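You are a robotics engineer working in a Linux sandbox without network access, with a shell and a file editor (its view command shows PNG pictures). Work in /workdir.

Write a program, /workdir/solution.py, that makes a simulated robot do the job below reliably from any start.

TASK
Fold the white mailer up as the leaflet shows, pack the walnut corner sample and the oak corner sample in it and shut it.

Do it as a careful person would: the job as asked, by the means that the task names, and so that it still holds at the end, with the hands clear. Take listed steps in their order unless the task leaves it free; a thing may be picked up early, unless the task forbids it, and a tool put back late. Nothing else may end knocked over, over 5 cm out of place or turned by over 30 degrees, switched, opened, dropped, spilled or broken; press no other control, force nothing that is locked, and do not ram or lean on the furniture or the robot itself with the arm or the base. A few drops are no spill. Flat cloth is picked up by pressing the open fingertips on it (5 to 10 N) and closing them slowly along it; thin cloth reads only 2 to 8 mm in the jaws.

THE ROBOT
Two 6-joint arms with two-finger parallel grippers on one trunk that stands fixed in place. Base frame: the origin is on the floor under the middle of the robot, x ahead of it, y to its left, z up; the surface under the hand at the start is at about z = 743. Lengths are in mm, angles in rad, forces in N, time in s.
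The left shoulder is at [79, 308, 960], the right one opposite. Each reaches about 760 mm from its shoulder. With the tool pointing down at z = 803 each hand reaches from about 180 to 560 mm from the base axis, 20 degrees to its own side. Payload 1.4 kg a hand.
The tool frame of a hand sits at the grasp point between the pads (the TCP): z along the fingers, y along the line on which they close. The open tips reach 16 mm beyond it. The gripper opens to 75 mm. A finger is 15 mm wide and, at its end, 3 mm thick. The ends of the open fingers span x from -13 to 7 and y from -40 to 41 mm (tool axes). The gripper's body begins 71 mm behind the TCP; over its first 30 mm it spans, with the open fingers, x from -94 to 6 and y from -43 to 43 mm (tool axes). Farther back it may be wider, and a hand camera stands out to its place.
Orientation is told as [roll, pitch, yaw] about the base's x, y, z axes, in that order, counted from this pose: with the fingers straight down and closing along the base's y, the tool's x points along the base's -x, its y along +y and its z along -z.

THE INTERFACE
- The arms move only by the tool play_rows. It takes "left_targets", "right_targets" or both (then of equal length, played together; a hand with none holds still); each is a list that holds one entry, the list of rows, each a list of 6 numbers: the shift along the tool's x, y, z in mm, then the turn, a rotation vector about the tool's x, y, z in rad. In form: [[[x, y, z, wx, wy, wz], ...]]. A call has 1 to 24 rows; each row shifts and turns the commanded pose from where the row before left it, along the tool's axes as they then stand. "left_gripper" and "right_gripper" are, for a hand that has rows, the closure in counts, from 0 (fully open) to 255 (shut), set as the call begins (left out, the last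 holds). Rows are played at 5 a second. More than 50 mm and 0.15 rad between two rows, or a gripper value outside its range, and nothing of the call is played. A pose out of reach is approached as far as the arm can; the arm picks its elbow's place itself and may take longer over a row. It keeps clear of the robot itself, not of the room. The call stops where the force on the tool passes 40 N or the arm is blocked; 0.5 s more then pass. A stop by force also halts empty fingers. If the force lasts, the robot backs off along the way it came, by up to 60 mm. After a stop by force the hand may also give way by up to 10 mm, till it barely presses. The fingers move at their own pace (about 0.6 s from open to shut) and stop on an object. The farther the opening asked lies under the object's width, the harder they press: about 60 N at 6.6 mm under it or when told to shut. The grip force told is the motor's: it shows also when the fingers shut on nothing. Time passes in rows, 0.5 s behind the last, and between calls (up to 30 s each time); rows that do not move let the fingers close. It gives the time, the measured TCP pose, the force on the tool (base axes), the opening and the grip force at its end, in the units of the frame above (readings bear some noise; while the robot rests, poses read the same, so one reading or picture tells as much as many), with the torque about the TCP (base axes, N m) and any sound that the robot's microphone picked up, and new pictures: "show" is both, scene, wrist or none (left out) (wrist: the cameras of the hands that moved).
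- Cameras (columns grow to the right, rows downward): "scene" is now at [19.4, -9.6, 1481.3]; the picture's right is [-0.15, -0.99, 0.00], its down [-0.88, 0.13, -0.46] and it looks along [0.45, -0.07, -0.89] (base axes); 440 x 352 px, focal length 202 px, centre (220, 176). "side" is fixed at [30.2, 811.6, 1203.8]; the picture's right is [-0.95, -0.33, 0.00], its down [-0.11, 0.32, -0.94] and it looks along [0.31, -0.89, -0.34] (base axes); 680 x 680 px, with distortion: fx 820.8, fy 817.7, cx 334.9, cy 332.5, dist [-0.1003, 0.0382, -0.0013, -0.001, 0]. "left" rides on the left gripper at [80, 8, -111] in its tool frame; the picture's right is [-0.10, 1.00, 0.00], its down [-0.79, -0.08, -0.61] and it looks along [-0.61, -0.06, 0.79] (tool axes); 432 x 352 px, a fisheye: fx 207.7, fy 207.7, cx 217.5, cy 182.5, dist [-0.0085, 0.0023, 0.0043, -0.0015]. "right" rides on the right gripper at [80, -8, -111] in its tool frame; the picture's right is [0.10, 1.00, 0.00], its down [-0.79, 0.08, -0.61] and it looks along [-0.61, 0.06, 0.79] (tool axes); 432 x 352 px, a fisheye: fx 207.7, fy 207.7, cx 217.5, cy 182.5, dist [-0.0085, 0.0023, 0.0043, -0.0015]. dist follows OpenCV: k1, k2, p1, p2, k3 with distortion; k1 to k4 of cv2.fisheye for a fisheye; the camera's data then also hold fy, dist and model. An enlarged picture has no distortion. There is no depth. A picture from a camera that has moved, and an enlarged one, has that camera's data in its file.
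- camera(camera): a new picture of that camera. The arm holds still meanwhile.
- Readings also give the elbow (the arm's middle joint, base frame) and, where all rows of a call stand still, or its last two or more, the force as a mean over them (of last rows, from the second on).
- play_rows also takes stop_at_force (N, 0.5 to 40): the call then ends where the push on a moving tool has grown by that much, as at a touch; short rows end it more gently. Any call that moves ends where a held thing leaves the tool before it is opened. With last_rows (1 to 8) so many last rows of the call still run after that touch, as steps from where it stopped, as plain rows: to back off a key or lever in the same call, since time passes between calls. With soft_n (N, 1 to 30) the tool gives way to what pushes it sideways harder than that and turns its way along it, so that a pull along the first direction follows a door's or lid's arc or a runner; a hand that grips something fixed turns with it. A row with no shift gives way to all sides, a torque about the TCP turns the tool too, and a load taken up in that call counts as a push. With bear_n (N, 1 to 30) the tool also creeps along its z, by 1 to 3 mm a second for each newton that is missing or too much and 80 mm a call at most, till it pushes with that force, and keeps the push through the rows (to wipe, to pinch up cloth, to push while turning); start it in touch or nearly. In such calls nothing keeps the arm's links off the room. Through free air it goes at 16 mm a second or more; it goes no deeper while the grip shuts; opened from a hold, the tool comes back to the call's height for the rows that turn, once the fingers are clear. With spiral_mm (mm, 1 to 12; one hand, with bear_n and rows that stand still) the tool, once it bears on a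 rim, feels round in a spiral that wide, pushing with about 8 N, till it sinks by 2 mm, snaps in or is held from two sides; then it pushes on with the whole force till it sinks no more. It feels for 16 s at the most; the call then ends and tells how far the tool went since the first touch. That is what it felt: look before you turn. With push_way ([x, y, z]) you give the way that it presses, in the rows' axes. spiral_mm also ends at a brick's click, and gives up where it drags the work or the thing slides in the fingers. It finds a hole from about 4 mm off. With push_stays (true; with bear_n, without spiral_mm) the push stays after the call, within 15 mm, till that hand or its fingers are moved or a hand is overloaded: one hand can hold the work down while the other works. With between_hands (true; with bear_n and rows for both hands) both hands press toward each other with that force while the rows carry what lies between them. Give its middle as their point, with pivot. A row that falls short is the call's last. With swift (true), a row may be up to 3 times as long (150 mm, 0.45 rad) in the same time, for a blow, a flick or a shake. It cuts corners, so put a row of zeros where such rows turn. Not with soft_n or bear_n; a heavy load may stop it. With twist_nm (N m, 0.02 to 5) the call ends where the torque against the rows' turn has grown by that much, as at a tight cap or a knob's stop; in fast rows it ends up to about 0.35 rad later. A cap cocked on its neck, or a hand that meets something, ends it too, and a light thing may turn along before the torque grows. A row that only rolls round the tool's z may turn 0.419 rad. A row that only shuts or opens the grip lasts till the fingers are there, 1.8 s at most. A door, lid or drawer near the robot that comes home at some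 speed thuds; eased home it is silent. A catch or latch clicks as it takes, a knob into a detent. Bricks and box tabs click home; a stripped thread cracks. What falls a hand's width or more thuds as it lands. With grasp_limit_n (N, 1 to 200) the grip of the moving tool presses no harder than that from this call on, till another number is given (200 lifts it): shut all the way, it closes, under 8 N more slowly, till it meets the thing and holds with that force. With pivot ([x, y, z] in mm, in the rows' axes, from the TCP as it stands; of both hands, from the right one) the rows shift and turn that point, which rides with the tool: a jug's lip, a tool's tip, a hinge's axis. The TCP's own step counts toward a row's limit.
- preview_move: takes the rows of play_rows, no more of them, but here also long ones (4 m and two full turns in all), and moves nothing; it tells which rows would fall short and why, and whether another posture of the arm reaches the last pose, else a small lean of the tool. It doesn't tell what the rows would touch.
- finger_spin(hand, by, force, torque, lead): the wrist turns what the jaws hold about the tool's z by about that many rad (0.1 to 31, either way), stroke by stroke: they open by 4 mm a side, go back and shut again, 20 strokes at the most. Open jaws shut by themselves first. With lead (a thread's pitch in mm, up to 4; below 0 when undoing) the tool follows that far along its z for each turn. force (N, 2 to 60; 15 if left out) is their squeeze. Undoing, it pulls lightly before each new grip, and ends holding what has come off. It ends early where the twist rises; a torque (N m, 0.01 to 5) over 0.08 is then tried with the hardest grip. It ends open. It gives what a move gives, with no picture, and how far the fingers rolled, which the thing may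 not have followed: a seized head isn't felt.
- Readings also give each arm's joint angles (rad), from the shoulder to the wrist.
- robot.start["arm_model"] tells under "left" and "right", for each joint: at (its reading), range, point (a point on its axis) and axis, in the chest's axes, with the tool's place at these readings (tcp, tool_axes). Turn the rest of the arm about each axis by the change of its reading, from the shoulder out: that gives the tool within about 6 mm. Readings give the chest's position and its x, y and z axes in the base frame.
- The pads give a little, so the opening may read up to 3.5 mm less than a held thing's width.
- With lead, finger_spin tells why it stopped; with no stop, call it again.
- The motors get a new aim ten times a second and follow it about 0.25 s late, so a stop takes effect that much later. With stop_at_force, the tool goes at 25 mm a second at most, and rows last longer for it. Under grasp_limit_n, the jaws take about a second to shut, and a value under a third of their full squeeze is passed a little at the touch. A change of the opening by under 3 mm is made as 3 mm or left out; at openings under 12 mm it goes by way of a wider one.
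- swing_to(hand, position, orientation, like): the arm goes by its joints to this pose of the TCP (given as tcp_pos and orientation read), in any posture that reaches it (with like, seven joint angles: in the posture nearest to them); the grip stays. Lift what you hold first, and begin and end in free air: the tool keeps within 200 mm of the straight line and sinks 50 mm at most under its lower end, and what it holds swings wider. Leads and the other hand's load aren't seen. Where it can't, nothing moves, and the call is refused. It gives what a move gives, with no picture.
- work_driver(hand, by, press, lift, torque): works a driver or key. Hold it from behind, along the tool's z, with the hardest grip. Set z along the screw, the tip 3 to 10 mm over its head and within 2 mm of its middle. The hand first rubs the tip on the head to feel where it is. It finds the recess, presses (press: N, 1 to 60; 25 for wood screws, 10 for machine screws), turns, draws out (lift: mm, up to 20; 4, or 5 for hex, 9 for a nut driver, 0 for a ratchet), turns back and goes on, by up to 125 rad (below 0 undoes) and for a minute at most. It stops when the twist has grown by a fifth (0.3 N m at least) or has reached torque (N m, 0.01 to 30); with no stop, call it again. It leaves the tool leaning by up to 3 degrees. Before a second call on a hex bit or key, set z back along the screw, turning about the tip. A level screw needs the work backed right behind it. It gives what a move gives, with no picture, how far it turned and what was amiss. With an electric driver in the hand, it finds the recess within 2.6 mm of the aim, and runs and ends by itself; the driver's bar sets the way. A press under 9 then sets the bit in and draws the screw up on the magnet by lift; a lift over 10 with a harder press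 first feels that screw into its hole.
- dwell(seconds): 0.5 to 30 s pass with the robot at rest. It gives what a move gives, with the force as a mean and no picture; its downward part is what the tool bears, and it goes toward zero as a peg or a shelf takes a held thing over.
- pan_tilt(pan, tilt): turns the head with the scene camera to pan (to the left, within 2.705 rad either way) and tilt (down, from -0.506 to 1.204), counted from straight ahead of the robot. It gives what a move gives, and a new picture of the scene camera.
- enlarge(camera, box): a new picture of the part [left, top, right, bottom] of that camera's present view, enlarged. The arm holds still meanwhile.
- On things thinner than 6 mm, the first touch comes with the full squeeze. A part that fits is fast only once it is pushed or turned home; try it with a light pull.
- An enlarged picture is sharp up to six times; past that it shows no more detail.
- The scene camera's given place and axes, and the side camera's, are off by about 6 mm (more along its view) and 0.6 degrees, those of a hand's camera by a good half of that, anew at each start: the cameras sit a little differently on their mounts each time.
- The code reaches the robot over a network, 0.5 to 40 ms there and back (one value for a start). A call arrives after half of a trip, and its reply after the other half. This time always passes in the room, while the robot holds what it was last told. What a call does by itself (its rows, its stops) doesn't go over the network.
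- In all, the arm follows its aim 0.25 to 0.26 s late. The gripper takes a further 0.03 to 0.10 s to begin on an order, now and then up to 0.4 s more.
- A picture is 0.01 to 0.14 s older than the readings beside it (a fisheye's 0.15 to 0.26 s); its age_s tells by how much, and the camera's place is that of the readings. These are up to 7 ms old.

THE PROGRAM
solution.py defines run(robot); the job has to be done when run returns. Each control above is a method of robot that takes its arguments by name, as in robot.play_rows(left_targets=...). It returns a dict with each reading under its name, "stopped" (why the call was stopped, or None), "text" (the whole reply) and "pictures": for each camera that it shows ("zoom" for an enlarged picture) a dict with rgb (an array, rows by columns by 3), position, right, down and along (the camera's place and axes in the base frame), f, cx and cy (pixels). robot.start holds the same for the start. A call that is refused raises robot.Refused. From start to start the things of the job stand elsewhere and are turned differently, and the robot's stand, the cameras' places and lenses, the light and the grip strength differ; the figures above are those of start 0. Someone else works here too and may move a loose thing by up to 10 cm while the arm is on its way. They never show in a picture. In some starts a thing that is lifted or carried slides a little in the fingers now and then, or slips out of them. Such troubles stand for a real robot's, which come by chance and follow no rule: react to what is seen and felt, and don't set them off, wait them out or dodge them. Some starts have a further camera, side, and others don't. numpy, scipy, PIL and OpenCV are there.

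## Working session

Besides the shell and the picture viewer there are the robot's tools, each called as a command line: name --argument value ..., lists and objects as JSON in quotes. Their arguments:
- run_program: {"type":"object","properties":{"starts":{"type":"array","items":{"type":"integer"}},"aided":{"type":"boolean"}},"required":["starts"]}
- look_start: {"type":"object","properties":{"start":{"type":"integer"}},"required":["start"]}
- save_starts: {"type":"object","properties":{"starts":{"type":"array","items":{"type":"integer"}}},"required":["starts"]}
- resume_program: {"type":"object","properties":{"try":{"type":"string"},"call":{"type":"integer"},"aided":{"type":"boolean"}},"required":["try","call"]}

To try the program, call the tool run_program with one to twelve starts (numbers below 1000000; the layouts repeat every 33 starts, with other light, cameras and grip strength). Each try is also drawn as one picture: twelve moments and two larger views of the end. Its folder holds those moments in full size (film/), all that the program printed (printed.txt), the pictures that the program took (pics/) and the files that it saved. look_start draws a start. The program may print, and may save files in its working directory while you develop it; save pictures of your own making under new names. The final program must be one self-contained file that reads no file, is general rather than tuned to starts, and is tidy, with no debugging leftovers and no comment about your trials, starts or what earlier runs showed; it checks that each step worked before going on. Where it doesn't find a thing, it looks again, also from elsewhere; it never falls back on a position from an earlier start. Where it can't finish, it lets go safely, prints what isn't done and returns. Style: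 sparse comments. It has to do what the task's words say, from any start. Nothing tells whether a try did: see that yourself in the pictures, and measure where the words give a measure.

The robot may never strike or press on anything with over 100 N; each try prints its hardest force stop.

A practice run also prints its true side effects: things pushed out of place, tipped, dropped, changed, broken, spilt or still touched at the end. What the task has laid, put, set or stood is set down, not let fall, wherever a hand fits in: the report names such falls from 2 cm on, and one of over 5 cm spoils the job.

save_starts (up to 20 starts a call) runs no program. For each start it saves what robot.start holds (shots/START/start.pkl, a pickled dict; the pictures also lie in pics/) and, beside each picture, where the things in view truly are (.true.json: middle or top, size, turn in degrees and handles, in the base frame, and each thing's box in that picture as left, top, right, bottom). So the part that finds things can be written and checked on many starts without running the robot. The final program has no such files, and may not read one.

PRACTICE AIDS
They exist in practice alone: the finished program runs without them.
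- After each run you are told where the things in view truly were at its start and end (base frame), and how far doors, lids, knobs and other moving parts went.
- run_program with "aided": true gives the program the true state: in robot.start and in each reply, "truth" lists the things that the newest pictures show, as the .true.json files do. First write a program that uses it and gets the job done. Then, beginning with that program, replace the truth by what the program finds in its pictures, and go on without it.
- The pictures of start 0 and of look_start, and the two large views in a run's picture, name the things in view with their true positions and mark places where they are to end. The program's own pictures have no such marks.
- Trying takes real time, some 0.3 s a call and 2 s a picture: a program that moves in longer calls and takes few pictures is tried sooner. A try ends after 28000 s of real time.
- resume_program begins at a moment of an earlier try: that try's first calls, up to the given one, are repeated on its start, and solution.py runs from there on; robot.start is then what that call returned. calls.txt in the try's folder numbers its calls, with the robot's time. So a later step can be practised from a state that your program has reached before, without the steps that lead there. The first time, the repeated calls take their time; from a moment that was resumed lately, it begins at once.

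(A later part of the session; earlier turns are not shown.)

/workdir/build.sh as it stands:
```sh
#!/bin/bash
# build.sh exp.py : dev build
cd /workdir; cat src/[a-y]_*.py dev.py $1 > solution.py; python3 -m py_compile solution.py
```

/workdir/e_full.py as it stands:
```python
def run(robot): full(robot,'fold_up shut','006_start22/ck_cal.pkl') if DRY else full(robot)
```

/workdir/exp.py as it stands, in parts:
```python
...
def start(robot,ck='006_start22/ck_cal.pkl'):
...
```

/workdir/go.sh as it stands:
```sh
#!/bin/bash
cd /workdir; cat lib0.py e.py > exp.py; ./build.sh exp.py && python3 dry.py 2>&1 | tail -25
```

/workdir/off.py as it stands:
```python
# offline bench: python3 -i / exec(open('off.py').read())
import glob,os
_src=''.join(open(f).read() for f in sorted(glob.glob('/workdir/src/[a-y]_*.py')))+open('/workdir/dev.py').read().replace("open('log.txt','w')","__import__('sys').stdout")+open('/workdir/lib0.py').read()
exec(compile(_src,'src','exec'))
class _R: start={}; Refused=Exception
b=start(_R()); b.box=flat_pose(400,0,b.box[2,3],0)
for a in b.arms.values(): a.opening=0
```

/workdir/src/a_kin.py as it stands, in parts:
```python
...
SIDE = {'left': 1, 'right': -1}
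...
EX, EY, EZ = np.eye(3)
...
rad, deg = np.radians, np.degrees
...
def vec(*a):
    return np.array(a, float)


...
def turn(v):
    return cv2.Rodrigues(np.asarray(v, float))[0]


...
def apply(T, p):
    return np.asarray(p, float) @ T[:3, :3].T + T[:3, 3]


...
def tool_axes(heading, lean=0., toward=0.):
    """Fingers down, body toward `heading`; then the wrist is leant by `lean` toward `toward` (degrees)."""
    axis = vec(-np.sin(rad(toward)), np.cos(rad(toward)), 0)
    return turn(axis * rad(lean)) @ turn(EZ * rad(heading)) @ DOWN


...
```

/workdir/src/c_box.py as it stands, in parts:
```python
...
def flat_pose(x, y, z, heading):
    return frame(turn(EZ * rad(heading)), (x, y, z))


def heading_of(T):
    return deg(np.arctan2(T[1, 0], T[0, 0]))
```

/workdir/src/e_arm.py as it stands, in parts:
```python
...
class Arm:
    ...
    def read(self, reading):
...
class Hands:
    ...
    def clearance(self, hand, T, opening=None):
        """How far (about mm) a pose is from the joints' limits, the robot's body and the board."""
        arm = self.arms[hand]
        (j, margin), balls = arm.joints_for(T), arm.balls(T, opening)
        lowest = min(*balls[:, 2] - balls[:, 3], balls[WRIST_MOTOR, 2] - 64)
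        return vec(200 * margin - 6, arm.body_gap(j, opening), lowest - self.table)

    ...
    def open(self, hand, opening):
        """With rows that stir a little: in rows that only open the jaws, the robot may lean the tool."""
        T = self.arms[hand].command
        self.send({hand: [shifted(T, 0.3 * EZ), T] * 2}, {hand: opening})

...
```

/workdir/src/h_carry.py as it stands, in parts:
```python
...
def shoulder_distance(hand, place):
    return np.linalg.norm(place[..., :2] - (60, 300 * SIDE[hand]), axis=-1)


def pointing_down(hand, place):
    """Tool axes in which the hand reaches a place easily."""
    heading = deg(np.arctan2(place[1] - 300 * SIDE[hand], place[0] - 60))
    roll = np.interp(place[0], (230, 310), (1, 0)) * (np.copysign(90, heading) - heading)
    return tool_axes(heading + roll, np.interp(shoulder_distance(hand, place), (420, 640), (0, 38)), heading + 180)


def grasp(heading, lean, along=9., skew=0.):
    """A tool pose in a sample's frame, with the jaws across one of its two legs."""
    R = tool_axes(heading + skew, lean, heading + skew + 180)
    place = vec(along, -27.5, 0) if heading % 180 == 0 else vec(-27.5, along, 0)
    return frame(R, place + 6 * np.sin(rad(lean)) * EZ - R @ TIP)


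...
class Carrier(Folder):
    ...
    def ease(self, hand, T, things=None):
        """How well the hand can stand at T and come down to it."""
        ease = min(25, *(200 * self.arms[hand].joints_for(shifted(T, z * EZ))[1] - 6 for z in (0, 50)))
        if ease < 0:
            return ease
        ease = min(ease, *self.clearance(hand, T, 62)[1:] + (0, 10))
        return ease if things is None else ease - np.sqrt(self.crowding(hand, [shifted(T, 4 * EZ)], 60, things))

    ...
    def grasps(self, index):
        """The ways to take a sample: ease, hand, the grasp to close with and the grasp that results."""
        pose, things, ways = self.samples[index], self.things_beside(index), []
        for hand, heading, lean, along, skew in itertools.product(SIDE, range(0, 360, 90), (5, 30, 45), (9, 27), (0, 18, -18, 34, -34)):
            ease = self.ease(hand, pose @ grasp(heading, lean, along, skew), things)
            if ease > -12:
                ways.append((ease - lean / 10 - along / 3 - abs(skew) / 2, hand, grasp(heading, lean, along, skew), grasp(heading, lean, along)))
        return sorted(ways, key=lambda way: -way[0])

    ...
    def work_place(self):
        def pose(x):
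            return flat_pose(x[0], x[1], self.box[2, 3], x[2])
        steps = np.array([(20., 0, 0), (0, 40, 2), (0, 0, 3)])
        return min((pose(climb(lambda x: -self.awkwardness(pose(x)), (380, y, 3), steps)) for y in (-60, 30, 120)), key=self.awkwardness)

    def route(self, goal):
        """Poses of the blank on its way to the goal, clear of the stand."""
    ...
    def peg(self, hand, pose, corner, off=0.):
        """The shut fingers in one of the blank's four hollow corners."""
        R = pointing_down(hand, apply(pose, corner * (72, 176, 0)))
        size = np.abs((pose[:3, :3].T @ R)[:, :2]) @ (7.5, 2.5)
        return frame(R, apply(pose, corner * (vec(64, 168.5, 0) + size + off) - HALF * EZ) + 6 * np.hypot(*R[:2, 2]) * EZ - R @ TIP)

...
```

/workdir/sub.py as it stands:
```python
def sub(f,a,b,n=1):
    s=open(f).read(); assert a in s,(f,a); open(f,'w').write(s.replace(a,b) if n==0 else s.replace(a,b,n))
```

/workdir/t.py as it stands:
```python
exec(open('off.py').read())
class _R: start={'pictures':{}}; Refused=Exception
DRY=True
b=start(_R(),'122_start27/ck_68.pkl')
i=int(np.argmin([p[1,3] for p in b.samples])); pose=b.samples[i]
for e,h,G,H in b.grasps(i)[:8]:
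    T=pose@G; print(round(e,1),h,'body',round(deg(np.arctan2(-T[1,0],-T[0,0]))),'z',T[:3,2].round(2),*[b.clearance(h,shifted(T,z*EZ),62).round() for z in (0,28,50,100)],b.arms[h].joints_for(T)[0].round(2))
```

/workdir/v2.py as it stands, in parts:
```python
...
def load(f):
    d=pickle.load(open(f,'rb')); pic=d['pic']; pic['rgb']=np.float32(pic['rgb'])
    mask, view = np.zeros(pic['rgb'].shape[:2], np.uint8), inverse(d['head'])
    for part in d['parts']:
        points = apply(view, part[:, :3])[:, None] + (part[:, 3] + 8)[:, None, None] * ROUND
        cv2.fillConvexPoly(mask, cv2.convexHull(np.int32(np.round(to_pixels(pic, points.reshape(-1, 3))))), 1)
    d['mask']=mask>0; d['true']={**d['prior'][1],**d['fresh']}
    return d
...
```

```bash
cd /workdir && python3 - <<'E'
from sub import sub
sub('src/h_carry.py','''        if ease < 0:
            return ease
''','''        if ease < -12:
            return ease
''')
sub('src/h_carry.py','place + 6 * np.sin(rad(lean)) * EZ','place + 6 * abs(np.sin(rad(lean))) * EZ')
sub('src/h_carry.py','(5, 30, 45), (9, 27)','(-20, 5, 30, 45), (9, 27)')
E
python3 t.py; cat > t1.py <<'E'
import os;os.environ['OMP_NUM_THREADS']='1'
exec(open('off.py').read())
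import multiprocessing as mp
class _R: start={'pictures':{}}; Refused=Exception
DRY=True
b=start(_R(),'122_start27/ck_68.pkl')
b.things_beside=lambda i:None
def f(p):
    r=[]
    for h in (0,22,45,67):
        b.samples[0]=flat_pose(*p,b.table,h+180); g=b.grasps(0); r.append(max([b.ease(w[1],b.samples[0]@w[2]) for w in g],default=-99))
    return min(r)
X=(170,200,230,260,300,560,620,660,700,740); Y=(0,-100,-200,-300,-400,-500,-600,-700)
with mp.Pool() as p: R=p.map(f,[(x,y) for x in X for y in Y])
print(Y)
for x,r in zip(X,np.reshape(R,(len(X),-1))): print(x,r.round().astype(int))
E
time python3 t1.py; python3 - <<'E'
import pickle,numpy as np
rows=pickle.load(open('/workdir/lay.pkl','rb'))
print([tuple(int(v) for v in rows[k][n+' corner sample']['centre'][:2]) for k in range(33) for n in('walnut','oak') if n+' corner sample' in rows[k]])
E
```

```text
13.9 right body 14 z [-0.3 -0.1 -0.9] [151.  21.  48.] [131.  30.  76.] [115.  43.  98.] [ 77.  83. 148.] [ 0.   0.6  2.1  0.8 -0.  -0.2]
8.3 right body 32 z [-0.3 -0.2 -0.9] [160.  24.  48.] [139.  33.  76.] [123.  45.  98.] [ 84.  84. 148.] [ 0.1  0.6  2.2  0.7 -0.1 -0.4]
5.2 right body -4 z [-0.3  0.  -0.9] [148.  21.  48.] [129.  31.  76.] [113.  44.  98.] [ 75.  84. 148.] [-0.1  0.6  2.1  0.8  0.   0. ]
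2.6 right body 14 z [-0.3 -0.1 -0.9] [159.   4.  48.] [138.  16.  76.] [121.  32.  98.] [ 82.  75. 148.] [ 0.   0.6  2.2  0.7 -0.  -0.2]
1.0 right body 48 z [-0.2 -0.2 -0.9] [155.  30.  48.] [151.  38.  76.] [133.  50.  98.] [ 92.  69. 148.] [ 0.2  0.5  2.2  0.6 -0.1 -0.6]
-2.3 right body -20 z [-0.3  0.1 -0.9] [151.  24.  48.] [131.  34.  76.] [115.  47.  98.] [ 77.  87. 148.] [-0.2  0.6  2.1  0.8  0.1  0.2]
-3.1 right body 32 z [-0.3 -0.2 -0.9] [154.   7.  48.] [146.  18.  76.] [128.  33.  98.] [ 87.  68. 148.] [ 0.1  0.5  2.3  0.7 -0.1 -0.4]
-5.3 right body 48 z [-0.2 -0.2 -0.9] [139.  13.  48.] [143.  22.  76.] [138.  37.  98.] [ 96.  54. 148.] [ 0.2  0.5  2.3  0.6 -0.1 -0.6]
(0, -100, -200, -300, -400, -500, -600, -700)
170 [ -5  -7 -99 -99 -99  -2  25  25]
200 [23 19 15 11  7 13 25 25]
230 [25 25 25 25 25 25 25 25]
260 [25 25 25 25 25 25 25 25]
300 [25 25 25 25 25 25 25 25]
560 [25 25 25 25 25 25 25 25]
620 [ 25  25  25  25  25  25  25 -99]
660 [ 25  25  25  25  25  25  10 -99]
700 [-99  25  25  25  25 -99 -99 -99]
740 [-99 -99  25  25 -99 -99 -99 -99]
[(552, 163), (503, -417), (482, 456), (506, -196), (643, 77), (422, -443), (709, 222), (451, -505), (695, 169), (309, -437), (500, 333), (569, -392), (651, 472), (603, -327), (641, 115), (400, -482), (677, 39), (368, -464), (680, -23), (428, -482), (459, 368), (498, -380), (519, 238), (381, -440), (703, 227), (362, -364), (615, 225), (417, -401), (743, 106), (358, -462), (553, 374), (460, -357), (512, 373), (510, -295), (472, 144), (357, -484), (477, 228), (371, -387), (447, 436), (484, -266), (611, 223), (515, -260), (477, 590), (615, -68), (514, 326), (520, -260), (615, 252), (455, -456), (616, 263), (377, -318), (562, 389), (475, -172), (522, 272), (395, -265), (670, 195), (292, -321), (525, 245), (388, -351), (583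, 202), (458, -401), (568, 38), (375, -467), (711, 356), (447, -348), (554, 204), (440, -424)]
real	0m52.819s
user	1m44.469s
sys	0m0.061s
```

```bash
cd /workdir && grep -n "def tool_axes" -A8 src/*.py | cut -d- -f3- ; cat > t.py <<'E'
exec(open('off.py').read())
class _R: start={'pictures':{}}; Refused=Exception
DRY=True
b=start(_R(),'122_start23/ck_163.pkl')
goal=b.work_place(); route=b.route(goal); print(goal[:2,3],heading_of(goal))
for P in route[::4]:
    print(P[:2,3].round(),round(heading_of(P)),end=': ')
    for c in ((1,1),(-1,1)):
        print(apply(P,vec(*c,0)*(72,176,0))[:2].round(),*[b.clearance(h,b.peg(h,P,vec(*c,0)),0)[:2].round() for h in SIDE],end=' | ')
    print()
E
python3 t.py
```

```text
src/a_kin.py:111:def tool_axes(heading, lean=0., toward=0.):
    """Fingers down, body toward `heading`; then the wrist is leant by `lean` toward `toward` (degrees)."""
    axis = vec(-np.sin(rad(toward)), np.cos(rad(toward)), 0)
    return turn(axis * rad(lean)) @ turn(EZ * rad(heading)) @ DOWN


def blend(A, B, t, point):
    R = A[:3, :3] @ turn(t * turn_vector(A[:3, :3].T @ B[:3, :3]))
    return frame(R, (1 - t) * apply(A, point) + t * apply(B, point) - R @ point)
[380. -20.] 0.5
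[390. -43.] 92: [211.  22.] [190. -19.] [177. -20.] | [ 217. -122.] [141. -17.] [128. -12.] | 
[380. -49.] 82: [216.  48.] [198. -15.] [164. -15.] | [195. -95.] [131. -34.] [137. -34.] | 
[363. -44.] 68: [228.  89.] [168.  -4.] [142.  -5.] | [173. -44.] [166. -50.] [170. -47.] | 
[348. -36.] 54: [250. 127.] [154.  18.] [159.  12.] | [164.  11.] [193. -56.] [190. -56.] | 
[336. -24.] 39: [280. 158.] [159.  16.] [159.  30.] | [169.  67.] [162. -56.] [162. -53.] | 
[327.  -9.] 25: [317. 181.] [179.  29.] [146.  44.] | [187. 119.] [125. -36.] [145. -35.] | 
[321.   7.] 11: [358. 194.] [194.  68.] [134.  75.] | [217. 166.] [107. -13.] [161. -21.] | 
[332.  12.] 0: [402. 189.] [173. 112.] [125. 109.] | [258. 187.] [127.  20.] [149.  19.] | 
[380. -20.] 0: [450. 157.] [139. 161.] [123. 136.] | [306. 155.] [185.  26.] [151.  41.] | 
```

```bash
cd /workdir && python3 - <<'E'
from sub import sub
sub('src/h_carry.py','''    return tool_axes(heading + roll, np.interp(shoulder_distance(hand, place), (420, 640), (0, 38)), heading + 180)
''','''    R = tool_axes(heading + roll, np.interp(shoulder_distance(hand, place), (420, 640), (0, 38)), heading + 180)
    return turn(EY * rad(np.interp(place[0], (165, 255), (40, 0)))) @ R
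''')
E
python3 t.py; python3 t4.py '[23,27,14,21]'
```

```text
[380. -20.] 0.5
[390. -43.] 92: [211.  22.] [137.  14.] [123.  14.] | [ 217. -122.] [95. 12.] [172.  17.] | 
[380. -49.] 82: [216.  48.] [151.  14.] [117.  14.] | [195. -95.] [57.  9.] [145.  10.] | 
[363. -44.] 68: [228.  89.] [176.  16.] [109.  15.] | [173. -44.] [74.  1.] [111.   3.] | 
[348. -36.] 54: [250. 127.] [161.  22.] [153.  16.] | [164.  11.] [93. -3.] [86. -2.] | 
[336. -24.] 39: [280. 158.] [159.  16.] [159.  30.] | [169.  67.] [114.  -1.] [61.  0.] | 
[327.  -9.] 25: [317. 181.] [179.  29.] [146.  44.] | [187. 119.] [142.   5.] [61.  4.] | 
[321.   7.] 11: [358. 194.] [194.  68.] [134.  75.] | [217. 166.] [151.  16.] [114.   8.] | 
[332.  12.] 0: [402. 189.] [173. 112.] [125. 109.] | [258. 187.] [127.  20.] [149.  19.] | 
[380. -20.] 0: [450. 157.] [139. 161.] [123. 136.] | [306. 155.] [185.  26.] [151.  41.] | 
23 8s goal [380 0] 3 0 967; shift L [615 252] [410 -32] 32; shift R [410 -32] [ 315 -455] 39; slide 38 38 [1 1 0]; pack 0 270 R 25; pack 1 90 R -29; shift R [ 455 -456] [ 405 -395] 45; pack 1 90 R 25
27 11s goal [355 -25] -6 8 106; shift R [ 292 -321] [ 285 -455] 49; shift L [670 195] [555 310] 40; slide 4 4 [-1 1 0]; pack 0 270 L 25; pack 1 90 R -15; shift R [ 285 -455] [ 300 -440] 48; pack 1 90 R 25; RELAXED R [0 6 0] ['attempt', 'pack', 'move', '<genexpr>']
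14 7s goal [388 5] 2 0 1426; shift L [743 106] [410 -30] 15; shift R [410 -30] [ 240 -410] 37; slide 24 47 [-1 -1 0]; slide 26 26 [-1 1 0]; pack 0 270 R 25; pack 1 90 R 25
21 5s goal [415 190] 17 10 71; shift R [615 -68] [ 630 -200] 41; slide 14 14 [1 1 0]; pack 0 90 L 25; pack 1 270 R 25
```

```bash
cd /workdir && cat src/f_cell.py; cp e_full.py e.py; ./go.sh
```

```text
ROUND = np.array([unit(vec(*v)) for v in itertools.product((-1, 0, 1), repeat=3) if any(v)])
SAMPLE_TOP = np.array([(x, y, 20.) for x in range(-40, 41, 8) for y in range(-40, 41, 8) if min(x, y) < -15])


def rectangle(low, high):
    return np.array([(low[0], low[1], 0), (high[0], low[1], 0), (high[0], high[1], 0), (low[0], high[1], 0)], float)


def apart(a, b):
    return np.linalg.norm(apply(a, SAMPLE_OUTLINE) - apply(b, SAMPLE_OUTLINE), axis=1).max()


class Bench(Hands):
    """The arms together with what the cameras have found."""

    def __init__(self, robot):
        super().__init__(robot)
        self.scene = robot.start['pictures']['scene']
        self.head_error = np.eye(4)
        self.whites = {}
        self.box = self.home = self.taken = None
        self.angles = {name: 0. for name in PANELS if name != 'base'}
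        self.locked = set()
        self.plan = Plan()
        self.off_board = self.off_stand = self.off_fence = None
        self.fixtures = np.zeros((1, 3))
        self.samples, self.slots_filled = [], []
        self.middle_y = 0.

    @property
    def head(self):
        return camera_frame(self.scene) @ self.head_error

    def balanced(self, camera, pic):
        white = self.whites.setdefault(camera, white_of(pic['rgb']))
        return {**pic, 'rgb': np.float32(pic['rgb'] * (WHITE / white))}

    def overview(self):
        self.scene = self.balanced('scene', self.robot.camera(camera='scene')['pictures']['scene'])
        return self.scene

    def close_up(self, points, margin=8):
        uv = to_pixels(self.scene, apply(inverse(self.head), points))
        h, w = self.scene['rgb'].shape[:2]
        middle = (uv.min(0) + uv.max(0)) / 2
        size = vec(w, h) * np.clip(((np.ptp(uv, axis=0) + 2 * margin) / (w, h)).max(), 1 / 6, 1)
        corner = np.clip(middle - size / 2, 0, vec(w, h) - size)
        reply = self.robot.enlarge(camera='scene', box=[int(round(v)) for v in (*corner, *(corner + size))])
        return self.balanced('scene', reply['pictures']['zoom'])

    def hand_view(self, hand):
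        arm = self.arms[hand]
        pic = self.send({hand: [arm.command] * 3}, show='wrist')['pictures'][hand]
        if arm.mount is None:
            arm.mount = inverse(arm.raw) @ camera_frame(pic)
        return self.balanced(hand, pic)

    def hidden(self, pic, margin=8):
        """What the robot covers in a picture of the head camera."""
        mask, view = np.zeros(pic['rgb'].shape[:2], np.uint8), inverse(self.head)
        slab = np.array(list(itertools.product((0, SLAB[1][0]), (SLAB[0][1], SLAB[1][1]), (SLAB[1][2],), (0,))))
        for part in [slab] + [part for arm in self.arms.values() for part in arm.parts()]:
            points = apply(view, part[:, :3])[:, None] + (part[:, 3] + margin)[:, None, None] * ROUND
            cv2.fillConvexPoly(mask, cv2.convexHull(np.int32(np.round(to_pixels(pic, points.reshape(-1, 3))))), 1)
        return mask > 0

    def cluttered(self, pic, camera):
        """Where a picture shows other ground than the bare mat."""
        rays = to_rays(pic, np.stack(np.indices(pic['rgb'].shape[:2])[::-1], -1)) @ camera[:3, :3].T
        ground = camera[:3, 3] + rays * (self.table - camera[2, 3]) / np.minimum(rays[..., 2:], -0.05)
        return (self.plan.read(self.off_stand, ground) < 10) | (self.plan.read(self.off_board, ground) > -8)

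    def locked_creases(self):
        sides = [name for name in self.angles if name.split()[0] in self.locked and 'wing' not in name]
        return sides + ['front', 'back'] * (len(self.locked) == 2)

    def head_fit(self, pose, margin, fixed):
        pic = self.close_up(card_points(pose, self.angles), margin)
        return Fit(pic, self.head, self.hidden(pic, 10) | self.cluttered(pic, self.head), pose, self.angles, fixed)

    def check_place(self):
        """While no hand holds it, someone else may move the mailer."""
        if not any(arm.push.any() for arm in self.arms.values()):
            fit = self.head_fit(self.box, 15, self.angles)
            shift = fit.shift()
            if np.abs(shift).max() > 10 and fit.agreement(shift) > fit.agreement(0 * shift) + 0.2:
                LOG('MOVED', shift, fit.agreement(shift), fit.agreement(0 * shift))
                raise Trouble('the mailer was moved')

    def look(self):
        """Finds the mailer's place and the angles of its creases with the head camera."""
        pose = self.box
        for attempt, margin in enumerate((6, 35, 6, 70, 6)):
            if attempt == 3:
                self.withdraw()
            found, angles, agreement = self.head_fit(pose, margin, self.locked_creases()).solve()
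            if agreement > 0.5:
                if margin < 10 and span(pose, found) < 25:
                    self.box = found
                    self.angles.update({name: angle * (abs(angle) > 2.5) for name, angle in angles.items()})
                    return
                pose = found
        raise Trouble('the mailer does not look as it should')

    def look_from_side(self):
        """From above, a lid that is ajar has the outline of a shut one."""
        arm = self.arms['left']
        arm.point = TIP
        self.travel('left', self.box @ frame(tool_axes(90, 65, 90), (0, 265, 195)), opening=0)
        whole = self.hand_view('left')
        pic = self.balanced('left', self.robot.enlarge(camera='left', box=[108, 0, 324, 176])['pictures']['zoom'])
        camera = arm.camera @ inverse(camera_frame(whole)) @ camera_frame(pic)
        fixed = [name for name in self.angles if name not in ('lid', 'tuck')]
        self.angles.update(Fit(pic, camera, self.cluttered(pic, camera), self.box, self.angles, fixed).solve()[1])

    def withdraw(self):
        self.load = NO_LOAD
        for hand, arm in self.arms.items():
            if span(arm.goal, self.rest_pose(hand)) > 40:
                with suppress(Trouble):
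                    self.move({}, pushes={hand: NO_PUSH}, openings={hand: arm.opening + 12} if arm.opening > 1 else None)
                    self.move({hand: shifted(backed(arm.goal, 65), 15 * EZ)}, 80)
        for hand in 3 * list(SIDE):
            with suppress(Trouble):
                self.rest(hand)

    def rest_pose(self, hand):
        s, off = SIDE[hand], self.middle_y * SIDE[hand]
        return frame(tool_axes(25 * s, 12, 180 + 25 * s), (np.interp(off, (-80, 120), (260, 235)), s * np.interp(off, (-80, 120), (385, 530)), 985))

    def rest(self, *hands, ahead=0):
        for hand in hands or SIDE:
            T = shifted(self.rest_pose(hand), ahead * vec(1, -SIDE[hand], -0.3))
            if span(self.arms[hand].goal, T) > 5:
                self.arms[hand].point = TIP
                self.travel(hand, T)

    def obstacles(self):
        things = [self.fixtures] + [apply(pose, SAMPLE_TOP) for pose in self.samples]
        if self.box is not None:
            things.append(card_points(self.box, self.angles))
        return np.concatenate(things)

    def turn_head(self, pan):
        self.take(self.robot.pan_tilt(pan=pan, tilt=1.05))
        self.robot.dwell(seconds=0.5)

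    def find_blank(self):
        """Finds the flat blank with the head camera; this also levels that camera and gives the board's height."""
        for pan in (0., 0.3, -0.3):
            self.turn_head(pan)
            pose, share = match_blank(self.overview(), self.head, self.table)
            if share < 0.5:
                continue
            view, good = fit_rim([self.close_up(apply(pose, RIM))], inverse(self.head) @ pose, (16, 10, 5, 3))
            if good < 120:
                continue
            pose = self.head @ view
            parts = (RIM[:, 0] > 125, (RIM[:, 0] < 125) & (RIM[:, 1] > 0), (RIM[:, 0] < 125) & (RIM[:, 1] < 0))
            view, good = fit_rim([self.close_up(apply(pose, RIM[part]), 4) for part in parts], view, (5, 3, 3))
            pose = self.head @ view
            self.box = flat_pose(*pose[:3, 3], heading_of(pose))
            self.head_error = inverse(camera_frame(self.scene)) @ self.box @ inverse(view)
            self.table = self.box[2, 3] - HALF
            LOG('blank', self.box[:3, 3], heading_of(self.box), share, good)
            return
        raise Trouble('the flat mailer was not found')

    def blank_cover(self, pose):
        return self.plan.filled([apply(pose, panel[3]) for panel in PANELS.values()])

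    def survey(self):
        """Finds the board, and the leaflet's stand that leans back on it."""
        plan, pic, blank = self.plan, self.scene, self.blank_cover(self.box)
        seen = plan.laid(~self.hidden(pic, 15), pic, self.head, self.table) > 0.9
        green = seen & (plan.laid(greenness(cv2.GaussianBlur(pic['rgb'], (0, 0), 1)), pic, self.head, self.table) > 0.09)
        green = cv2.morphologyEx(np.uint8(green), cv2.MORPH_OPEN, np.ones((5, 5)))
        labels = cv2.connectedComponents(cv2.dilate(green | blank, np.ones((7, 7))))[1]
        board = (labels == np.median(labels[blank > 0])) & (green > 0)
        rim = plan.places[board & (plan.distance(board) > -6) & (plan.distance(~seen | blank) > 15)]
        turns = [turn(EZ * rad(a))[:2, :2] for a in range(-45, 45)]
        R = max(turns, key=lambda R: sum(np.sum(np.bincount(np.int32(v / 7 + 300)) ** 2) for v in (rim @ R).T))
        places = plan.places[board] @ R
        half = np.ptp(places, axis=0) / 2
        pose = flat_pose(*R @ (places.min(0) + half), self.table, heading_of(R))
        self.off_board = plan.distance(plan.filled([apply(pose, rectangle(-half, half))]))
        rest = seen & (green == 0) & (self.off_board < -15) & (plan.distance(blank) > 15)
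        rest &= plan.laid(woodness(pic['rgb']), pic, self.head, self.table) < 0.12
        stand = plan.places[cv2.morphologyEx(np.uint8(rest), cv2.MORPH_OPEN, cv2.getStructuringElement(cv2.MORPH_ELLIPSE, (11, 11))) > 0]
        fence = [(half[0] + 40, y, z) for y in np.arange(-half[1], half[1], 15) for z in range(0, 400, 15)]
        fence += [(half[0] - 175 + x, s * (half[1] + 70), z) for x in range(5, 175, 15) for z in range(0, 2 * x, 15) for s in (1, -1)]
        self.off_fence = plan.distance(plan.filled([apply(pose, rectangle((half[0] - 175, s * (half[1] + 70)), (900, s * 1500))) for s in (1, -1)]))
        outlines = []
        if len(stand):
            stand = apply(inverse(pose), np.c_[stand, np.full(len(stand), self.table)])
            ends = np.r_[stand[:, 1], np.sign(stand[:, 1].mean()) * half[1]]
            low, high = (np.percentile(stand[:, 0], 0.5) - 3, ends.min()), (half[0], ends.max())
            fence += [(low[0] + z / 2, y, z) for y in np.arange(high[1], low[1], -10) for z in range(0, 280, 10)]
            outlines = [apply(pose, rectangle(low, high))]
        self.off_stand, self.fixtures = plan.distance(plan.filled(outlines)), apply(pose, fence)

    def find_samples(self):
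        """Finds both samples with the head camera, and with the hands' cameras where the arms hide them."""
        views = ((None, 0), ('right', 0), ('left', 0), ('right', 100), ('left', 100), (None, 0))
        found = self.samples = []
        for locate, (hand, ahead) in itertools.product((self.lying_near, self.standing_near), views):
            if hand:
                self.rest(hand, ahead=ahead)
            pic = self.hand_view(hand) if hand else self.overview()
            camera = self.arms[hand].camera if hand else self.head
            evidence = self.plan.laid(wood_evidence(pic['rgb']), pic, camera, self.table + 12)
            evidence[self.off_board > 0] = -0.5
            tried = []
            for _ in range(3):
                known = self.plan.filled([apply(pose, SAMPLE_OUTLINE) for pose in found + tried])
                pose, score = self.plan.match(np.where(self.plan.distance(known) < 8, -1, evidence), [SAMPLE_OUTLINE], 15, 15, self.table)
                if score < 0.33:
                    break
                tried.append(pose)
                pose = locate(pic if hand else self.close_up(apply(pose, 1.8 * SAMPLE_OUTLINE)), camera, pose)
                if pose is not None and all(apart(pose, other) > 40 for other in found):
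                    found.append(pose)
                if len(found) == 2:
                    return
        raise Trouble('a sample was not found')

    def wood_near(self, pic, camera, pose, radius):
        plan = Plan(apply(pose, SAMPLE_OUTLINE.mean(0)), (radius, radius), 3.)
        return plan, plan.laid(wood_evidence(pic['rgb']), pic, camera, pose[2, 3] + 12)

    def lying_near(self, pic, camera, pose, radius=20):
        plan, evidence = self.wood_near(pic, camera, pose, radius + 72)
        pose, score = plan.match(evidence, [SAMPLE_OUTLINE], 12, 10, 0)
        pose, share, _ = fit_sample(pic, camera, shifted(pose, self.ground(pose) * EZ))
        LOG('sample', pose[:3, 3], heading_of(pose), score, share)
        return pose if score > 0.5 and share > 0.65 else None

    def standing_near(self, pic, camera, pose):
        """A sample that slipped out of the jaws may have landed on its edge."""
        plan, evidence = self.wood_near(pic, camera, pose, 60)
        weights = 1e-6 + (evidence > 0) * (self.plan.read(self.off_board, plan.places) < 0)
        ray = vec(*np.average(plan.places.reshape(-1, 2), 0, weights.ravel()), self.table + 12) - camera[:3, 3]
        x, y, _ = camera[:3, 3] + ray * (1 + 16 / ray[2])
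        fits = [fit_sample(pic, camera, flat_pose(x, y, self.ground(pose), heading), ON_EDGE) for heading in range(0, 360, 30)]
        pose, share, _ = max(fits, key=lambda fit: fit[2])
        LOG('standing', pose[:3, 3], heading_of(pose), share, _)
        return pose if share > 0.8 else None

    def ground(self, sample_pose):
        frames, middle = panel_frames(self.box, self.angles), apply(inverse(self.box), sample_pose[None, :3, 3])
        on_card = any(frames[name][2, 2] > 0.99 and inside(panel[3], middle)[0] for name, panel in PANELS.items())
        return self.table + 2 * HALF * on_card

    def calibration_poses(self, hand):
        s, things = SIDE[hand], cKDTree(self.fixtures)
        middle = apply(self.box, (40, 0, 0))
        middle[0] = np.clip(middle[0], 350, 430)
        way = deg(np.arctan2(middle[1] - 300 * s, middle[0] - 60))
        for dx, dy, z, roll, lean, toward in (
                (0, 120, 130, 0, 0, 0), (20, 140, 70, 85, 25, 90), (40, 40, 90, 70, 30, -90),
                (0, -60, 70, 60, 35, 180), (60, -20, 130, 0, 25, 180), (-40, -40, 70, 0, 0, 0),
                (-50, 20, 80, -60, 30, -90), (20, 0, 110, -85, 35, 150), (-20, 110, 70, -70, 10, 0),
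                (50, 90, 80, -10, 30, 110)):
            T = frame(tool_axes(way + s * roll, lean, way + s * toward), middle + vec(dx, s * dy, z))
            nearer = (shifted(T, d * unit(vec(330, 200 * s, T[2, 3]) - T[:3, 3])) for d in range(0, 200, 10))
            free = (P for P in nearer if self.room(hand, P, 0) > 8 and not self.crowding(hand, [P], 0, things))
            yield from itertools.islice(free, 1)

    def calibrate(self, hand):
        arm, views = self.arms[hand], []
        for T in list(self.calibration_poses(hand)):
            self.travel(hand, T, opening=0)
            pic = self.hand_view(hand)
            view, good = fit_rim([pic], inverse(arm.camera) @ self.box, (30, 25, 15, 8, 4, 3)[2 * bool(views):])
            if good > 60:
                views.append((arm.links, self.box @ inverse(view)))
                if len(views) in (1, 3):
                    arm.calibrate(views)
        misses = arm.calibrate(views) if views else np.zeros(0)
        LOG('cal', hand, misses, arm.errors)
        self.rest(hand)
        return (misses < 3.5).sum() >= 6


CMD slab 21 left ['run:2496', 'full:2476', 'fold_up:2224', 'until:2021', 'attempt:2006', 'lock_left:2181', 'roll_side:1521']
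TIGHT ['close_lid:2258', 'pinch_tuck:1613', 'pinch:1439'] left relax [-2. -4.  1.] gap 261 [ 68.  73. 223.]
dry ok
```

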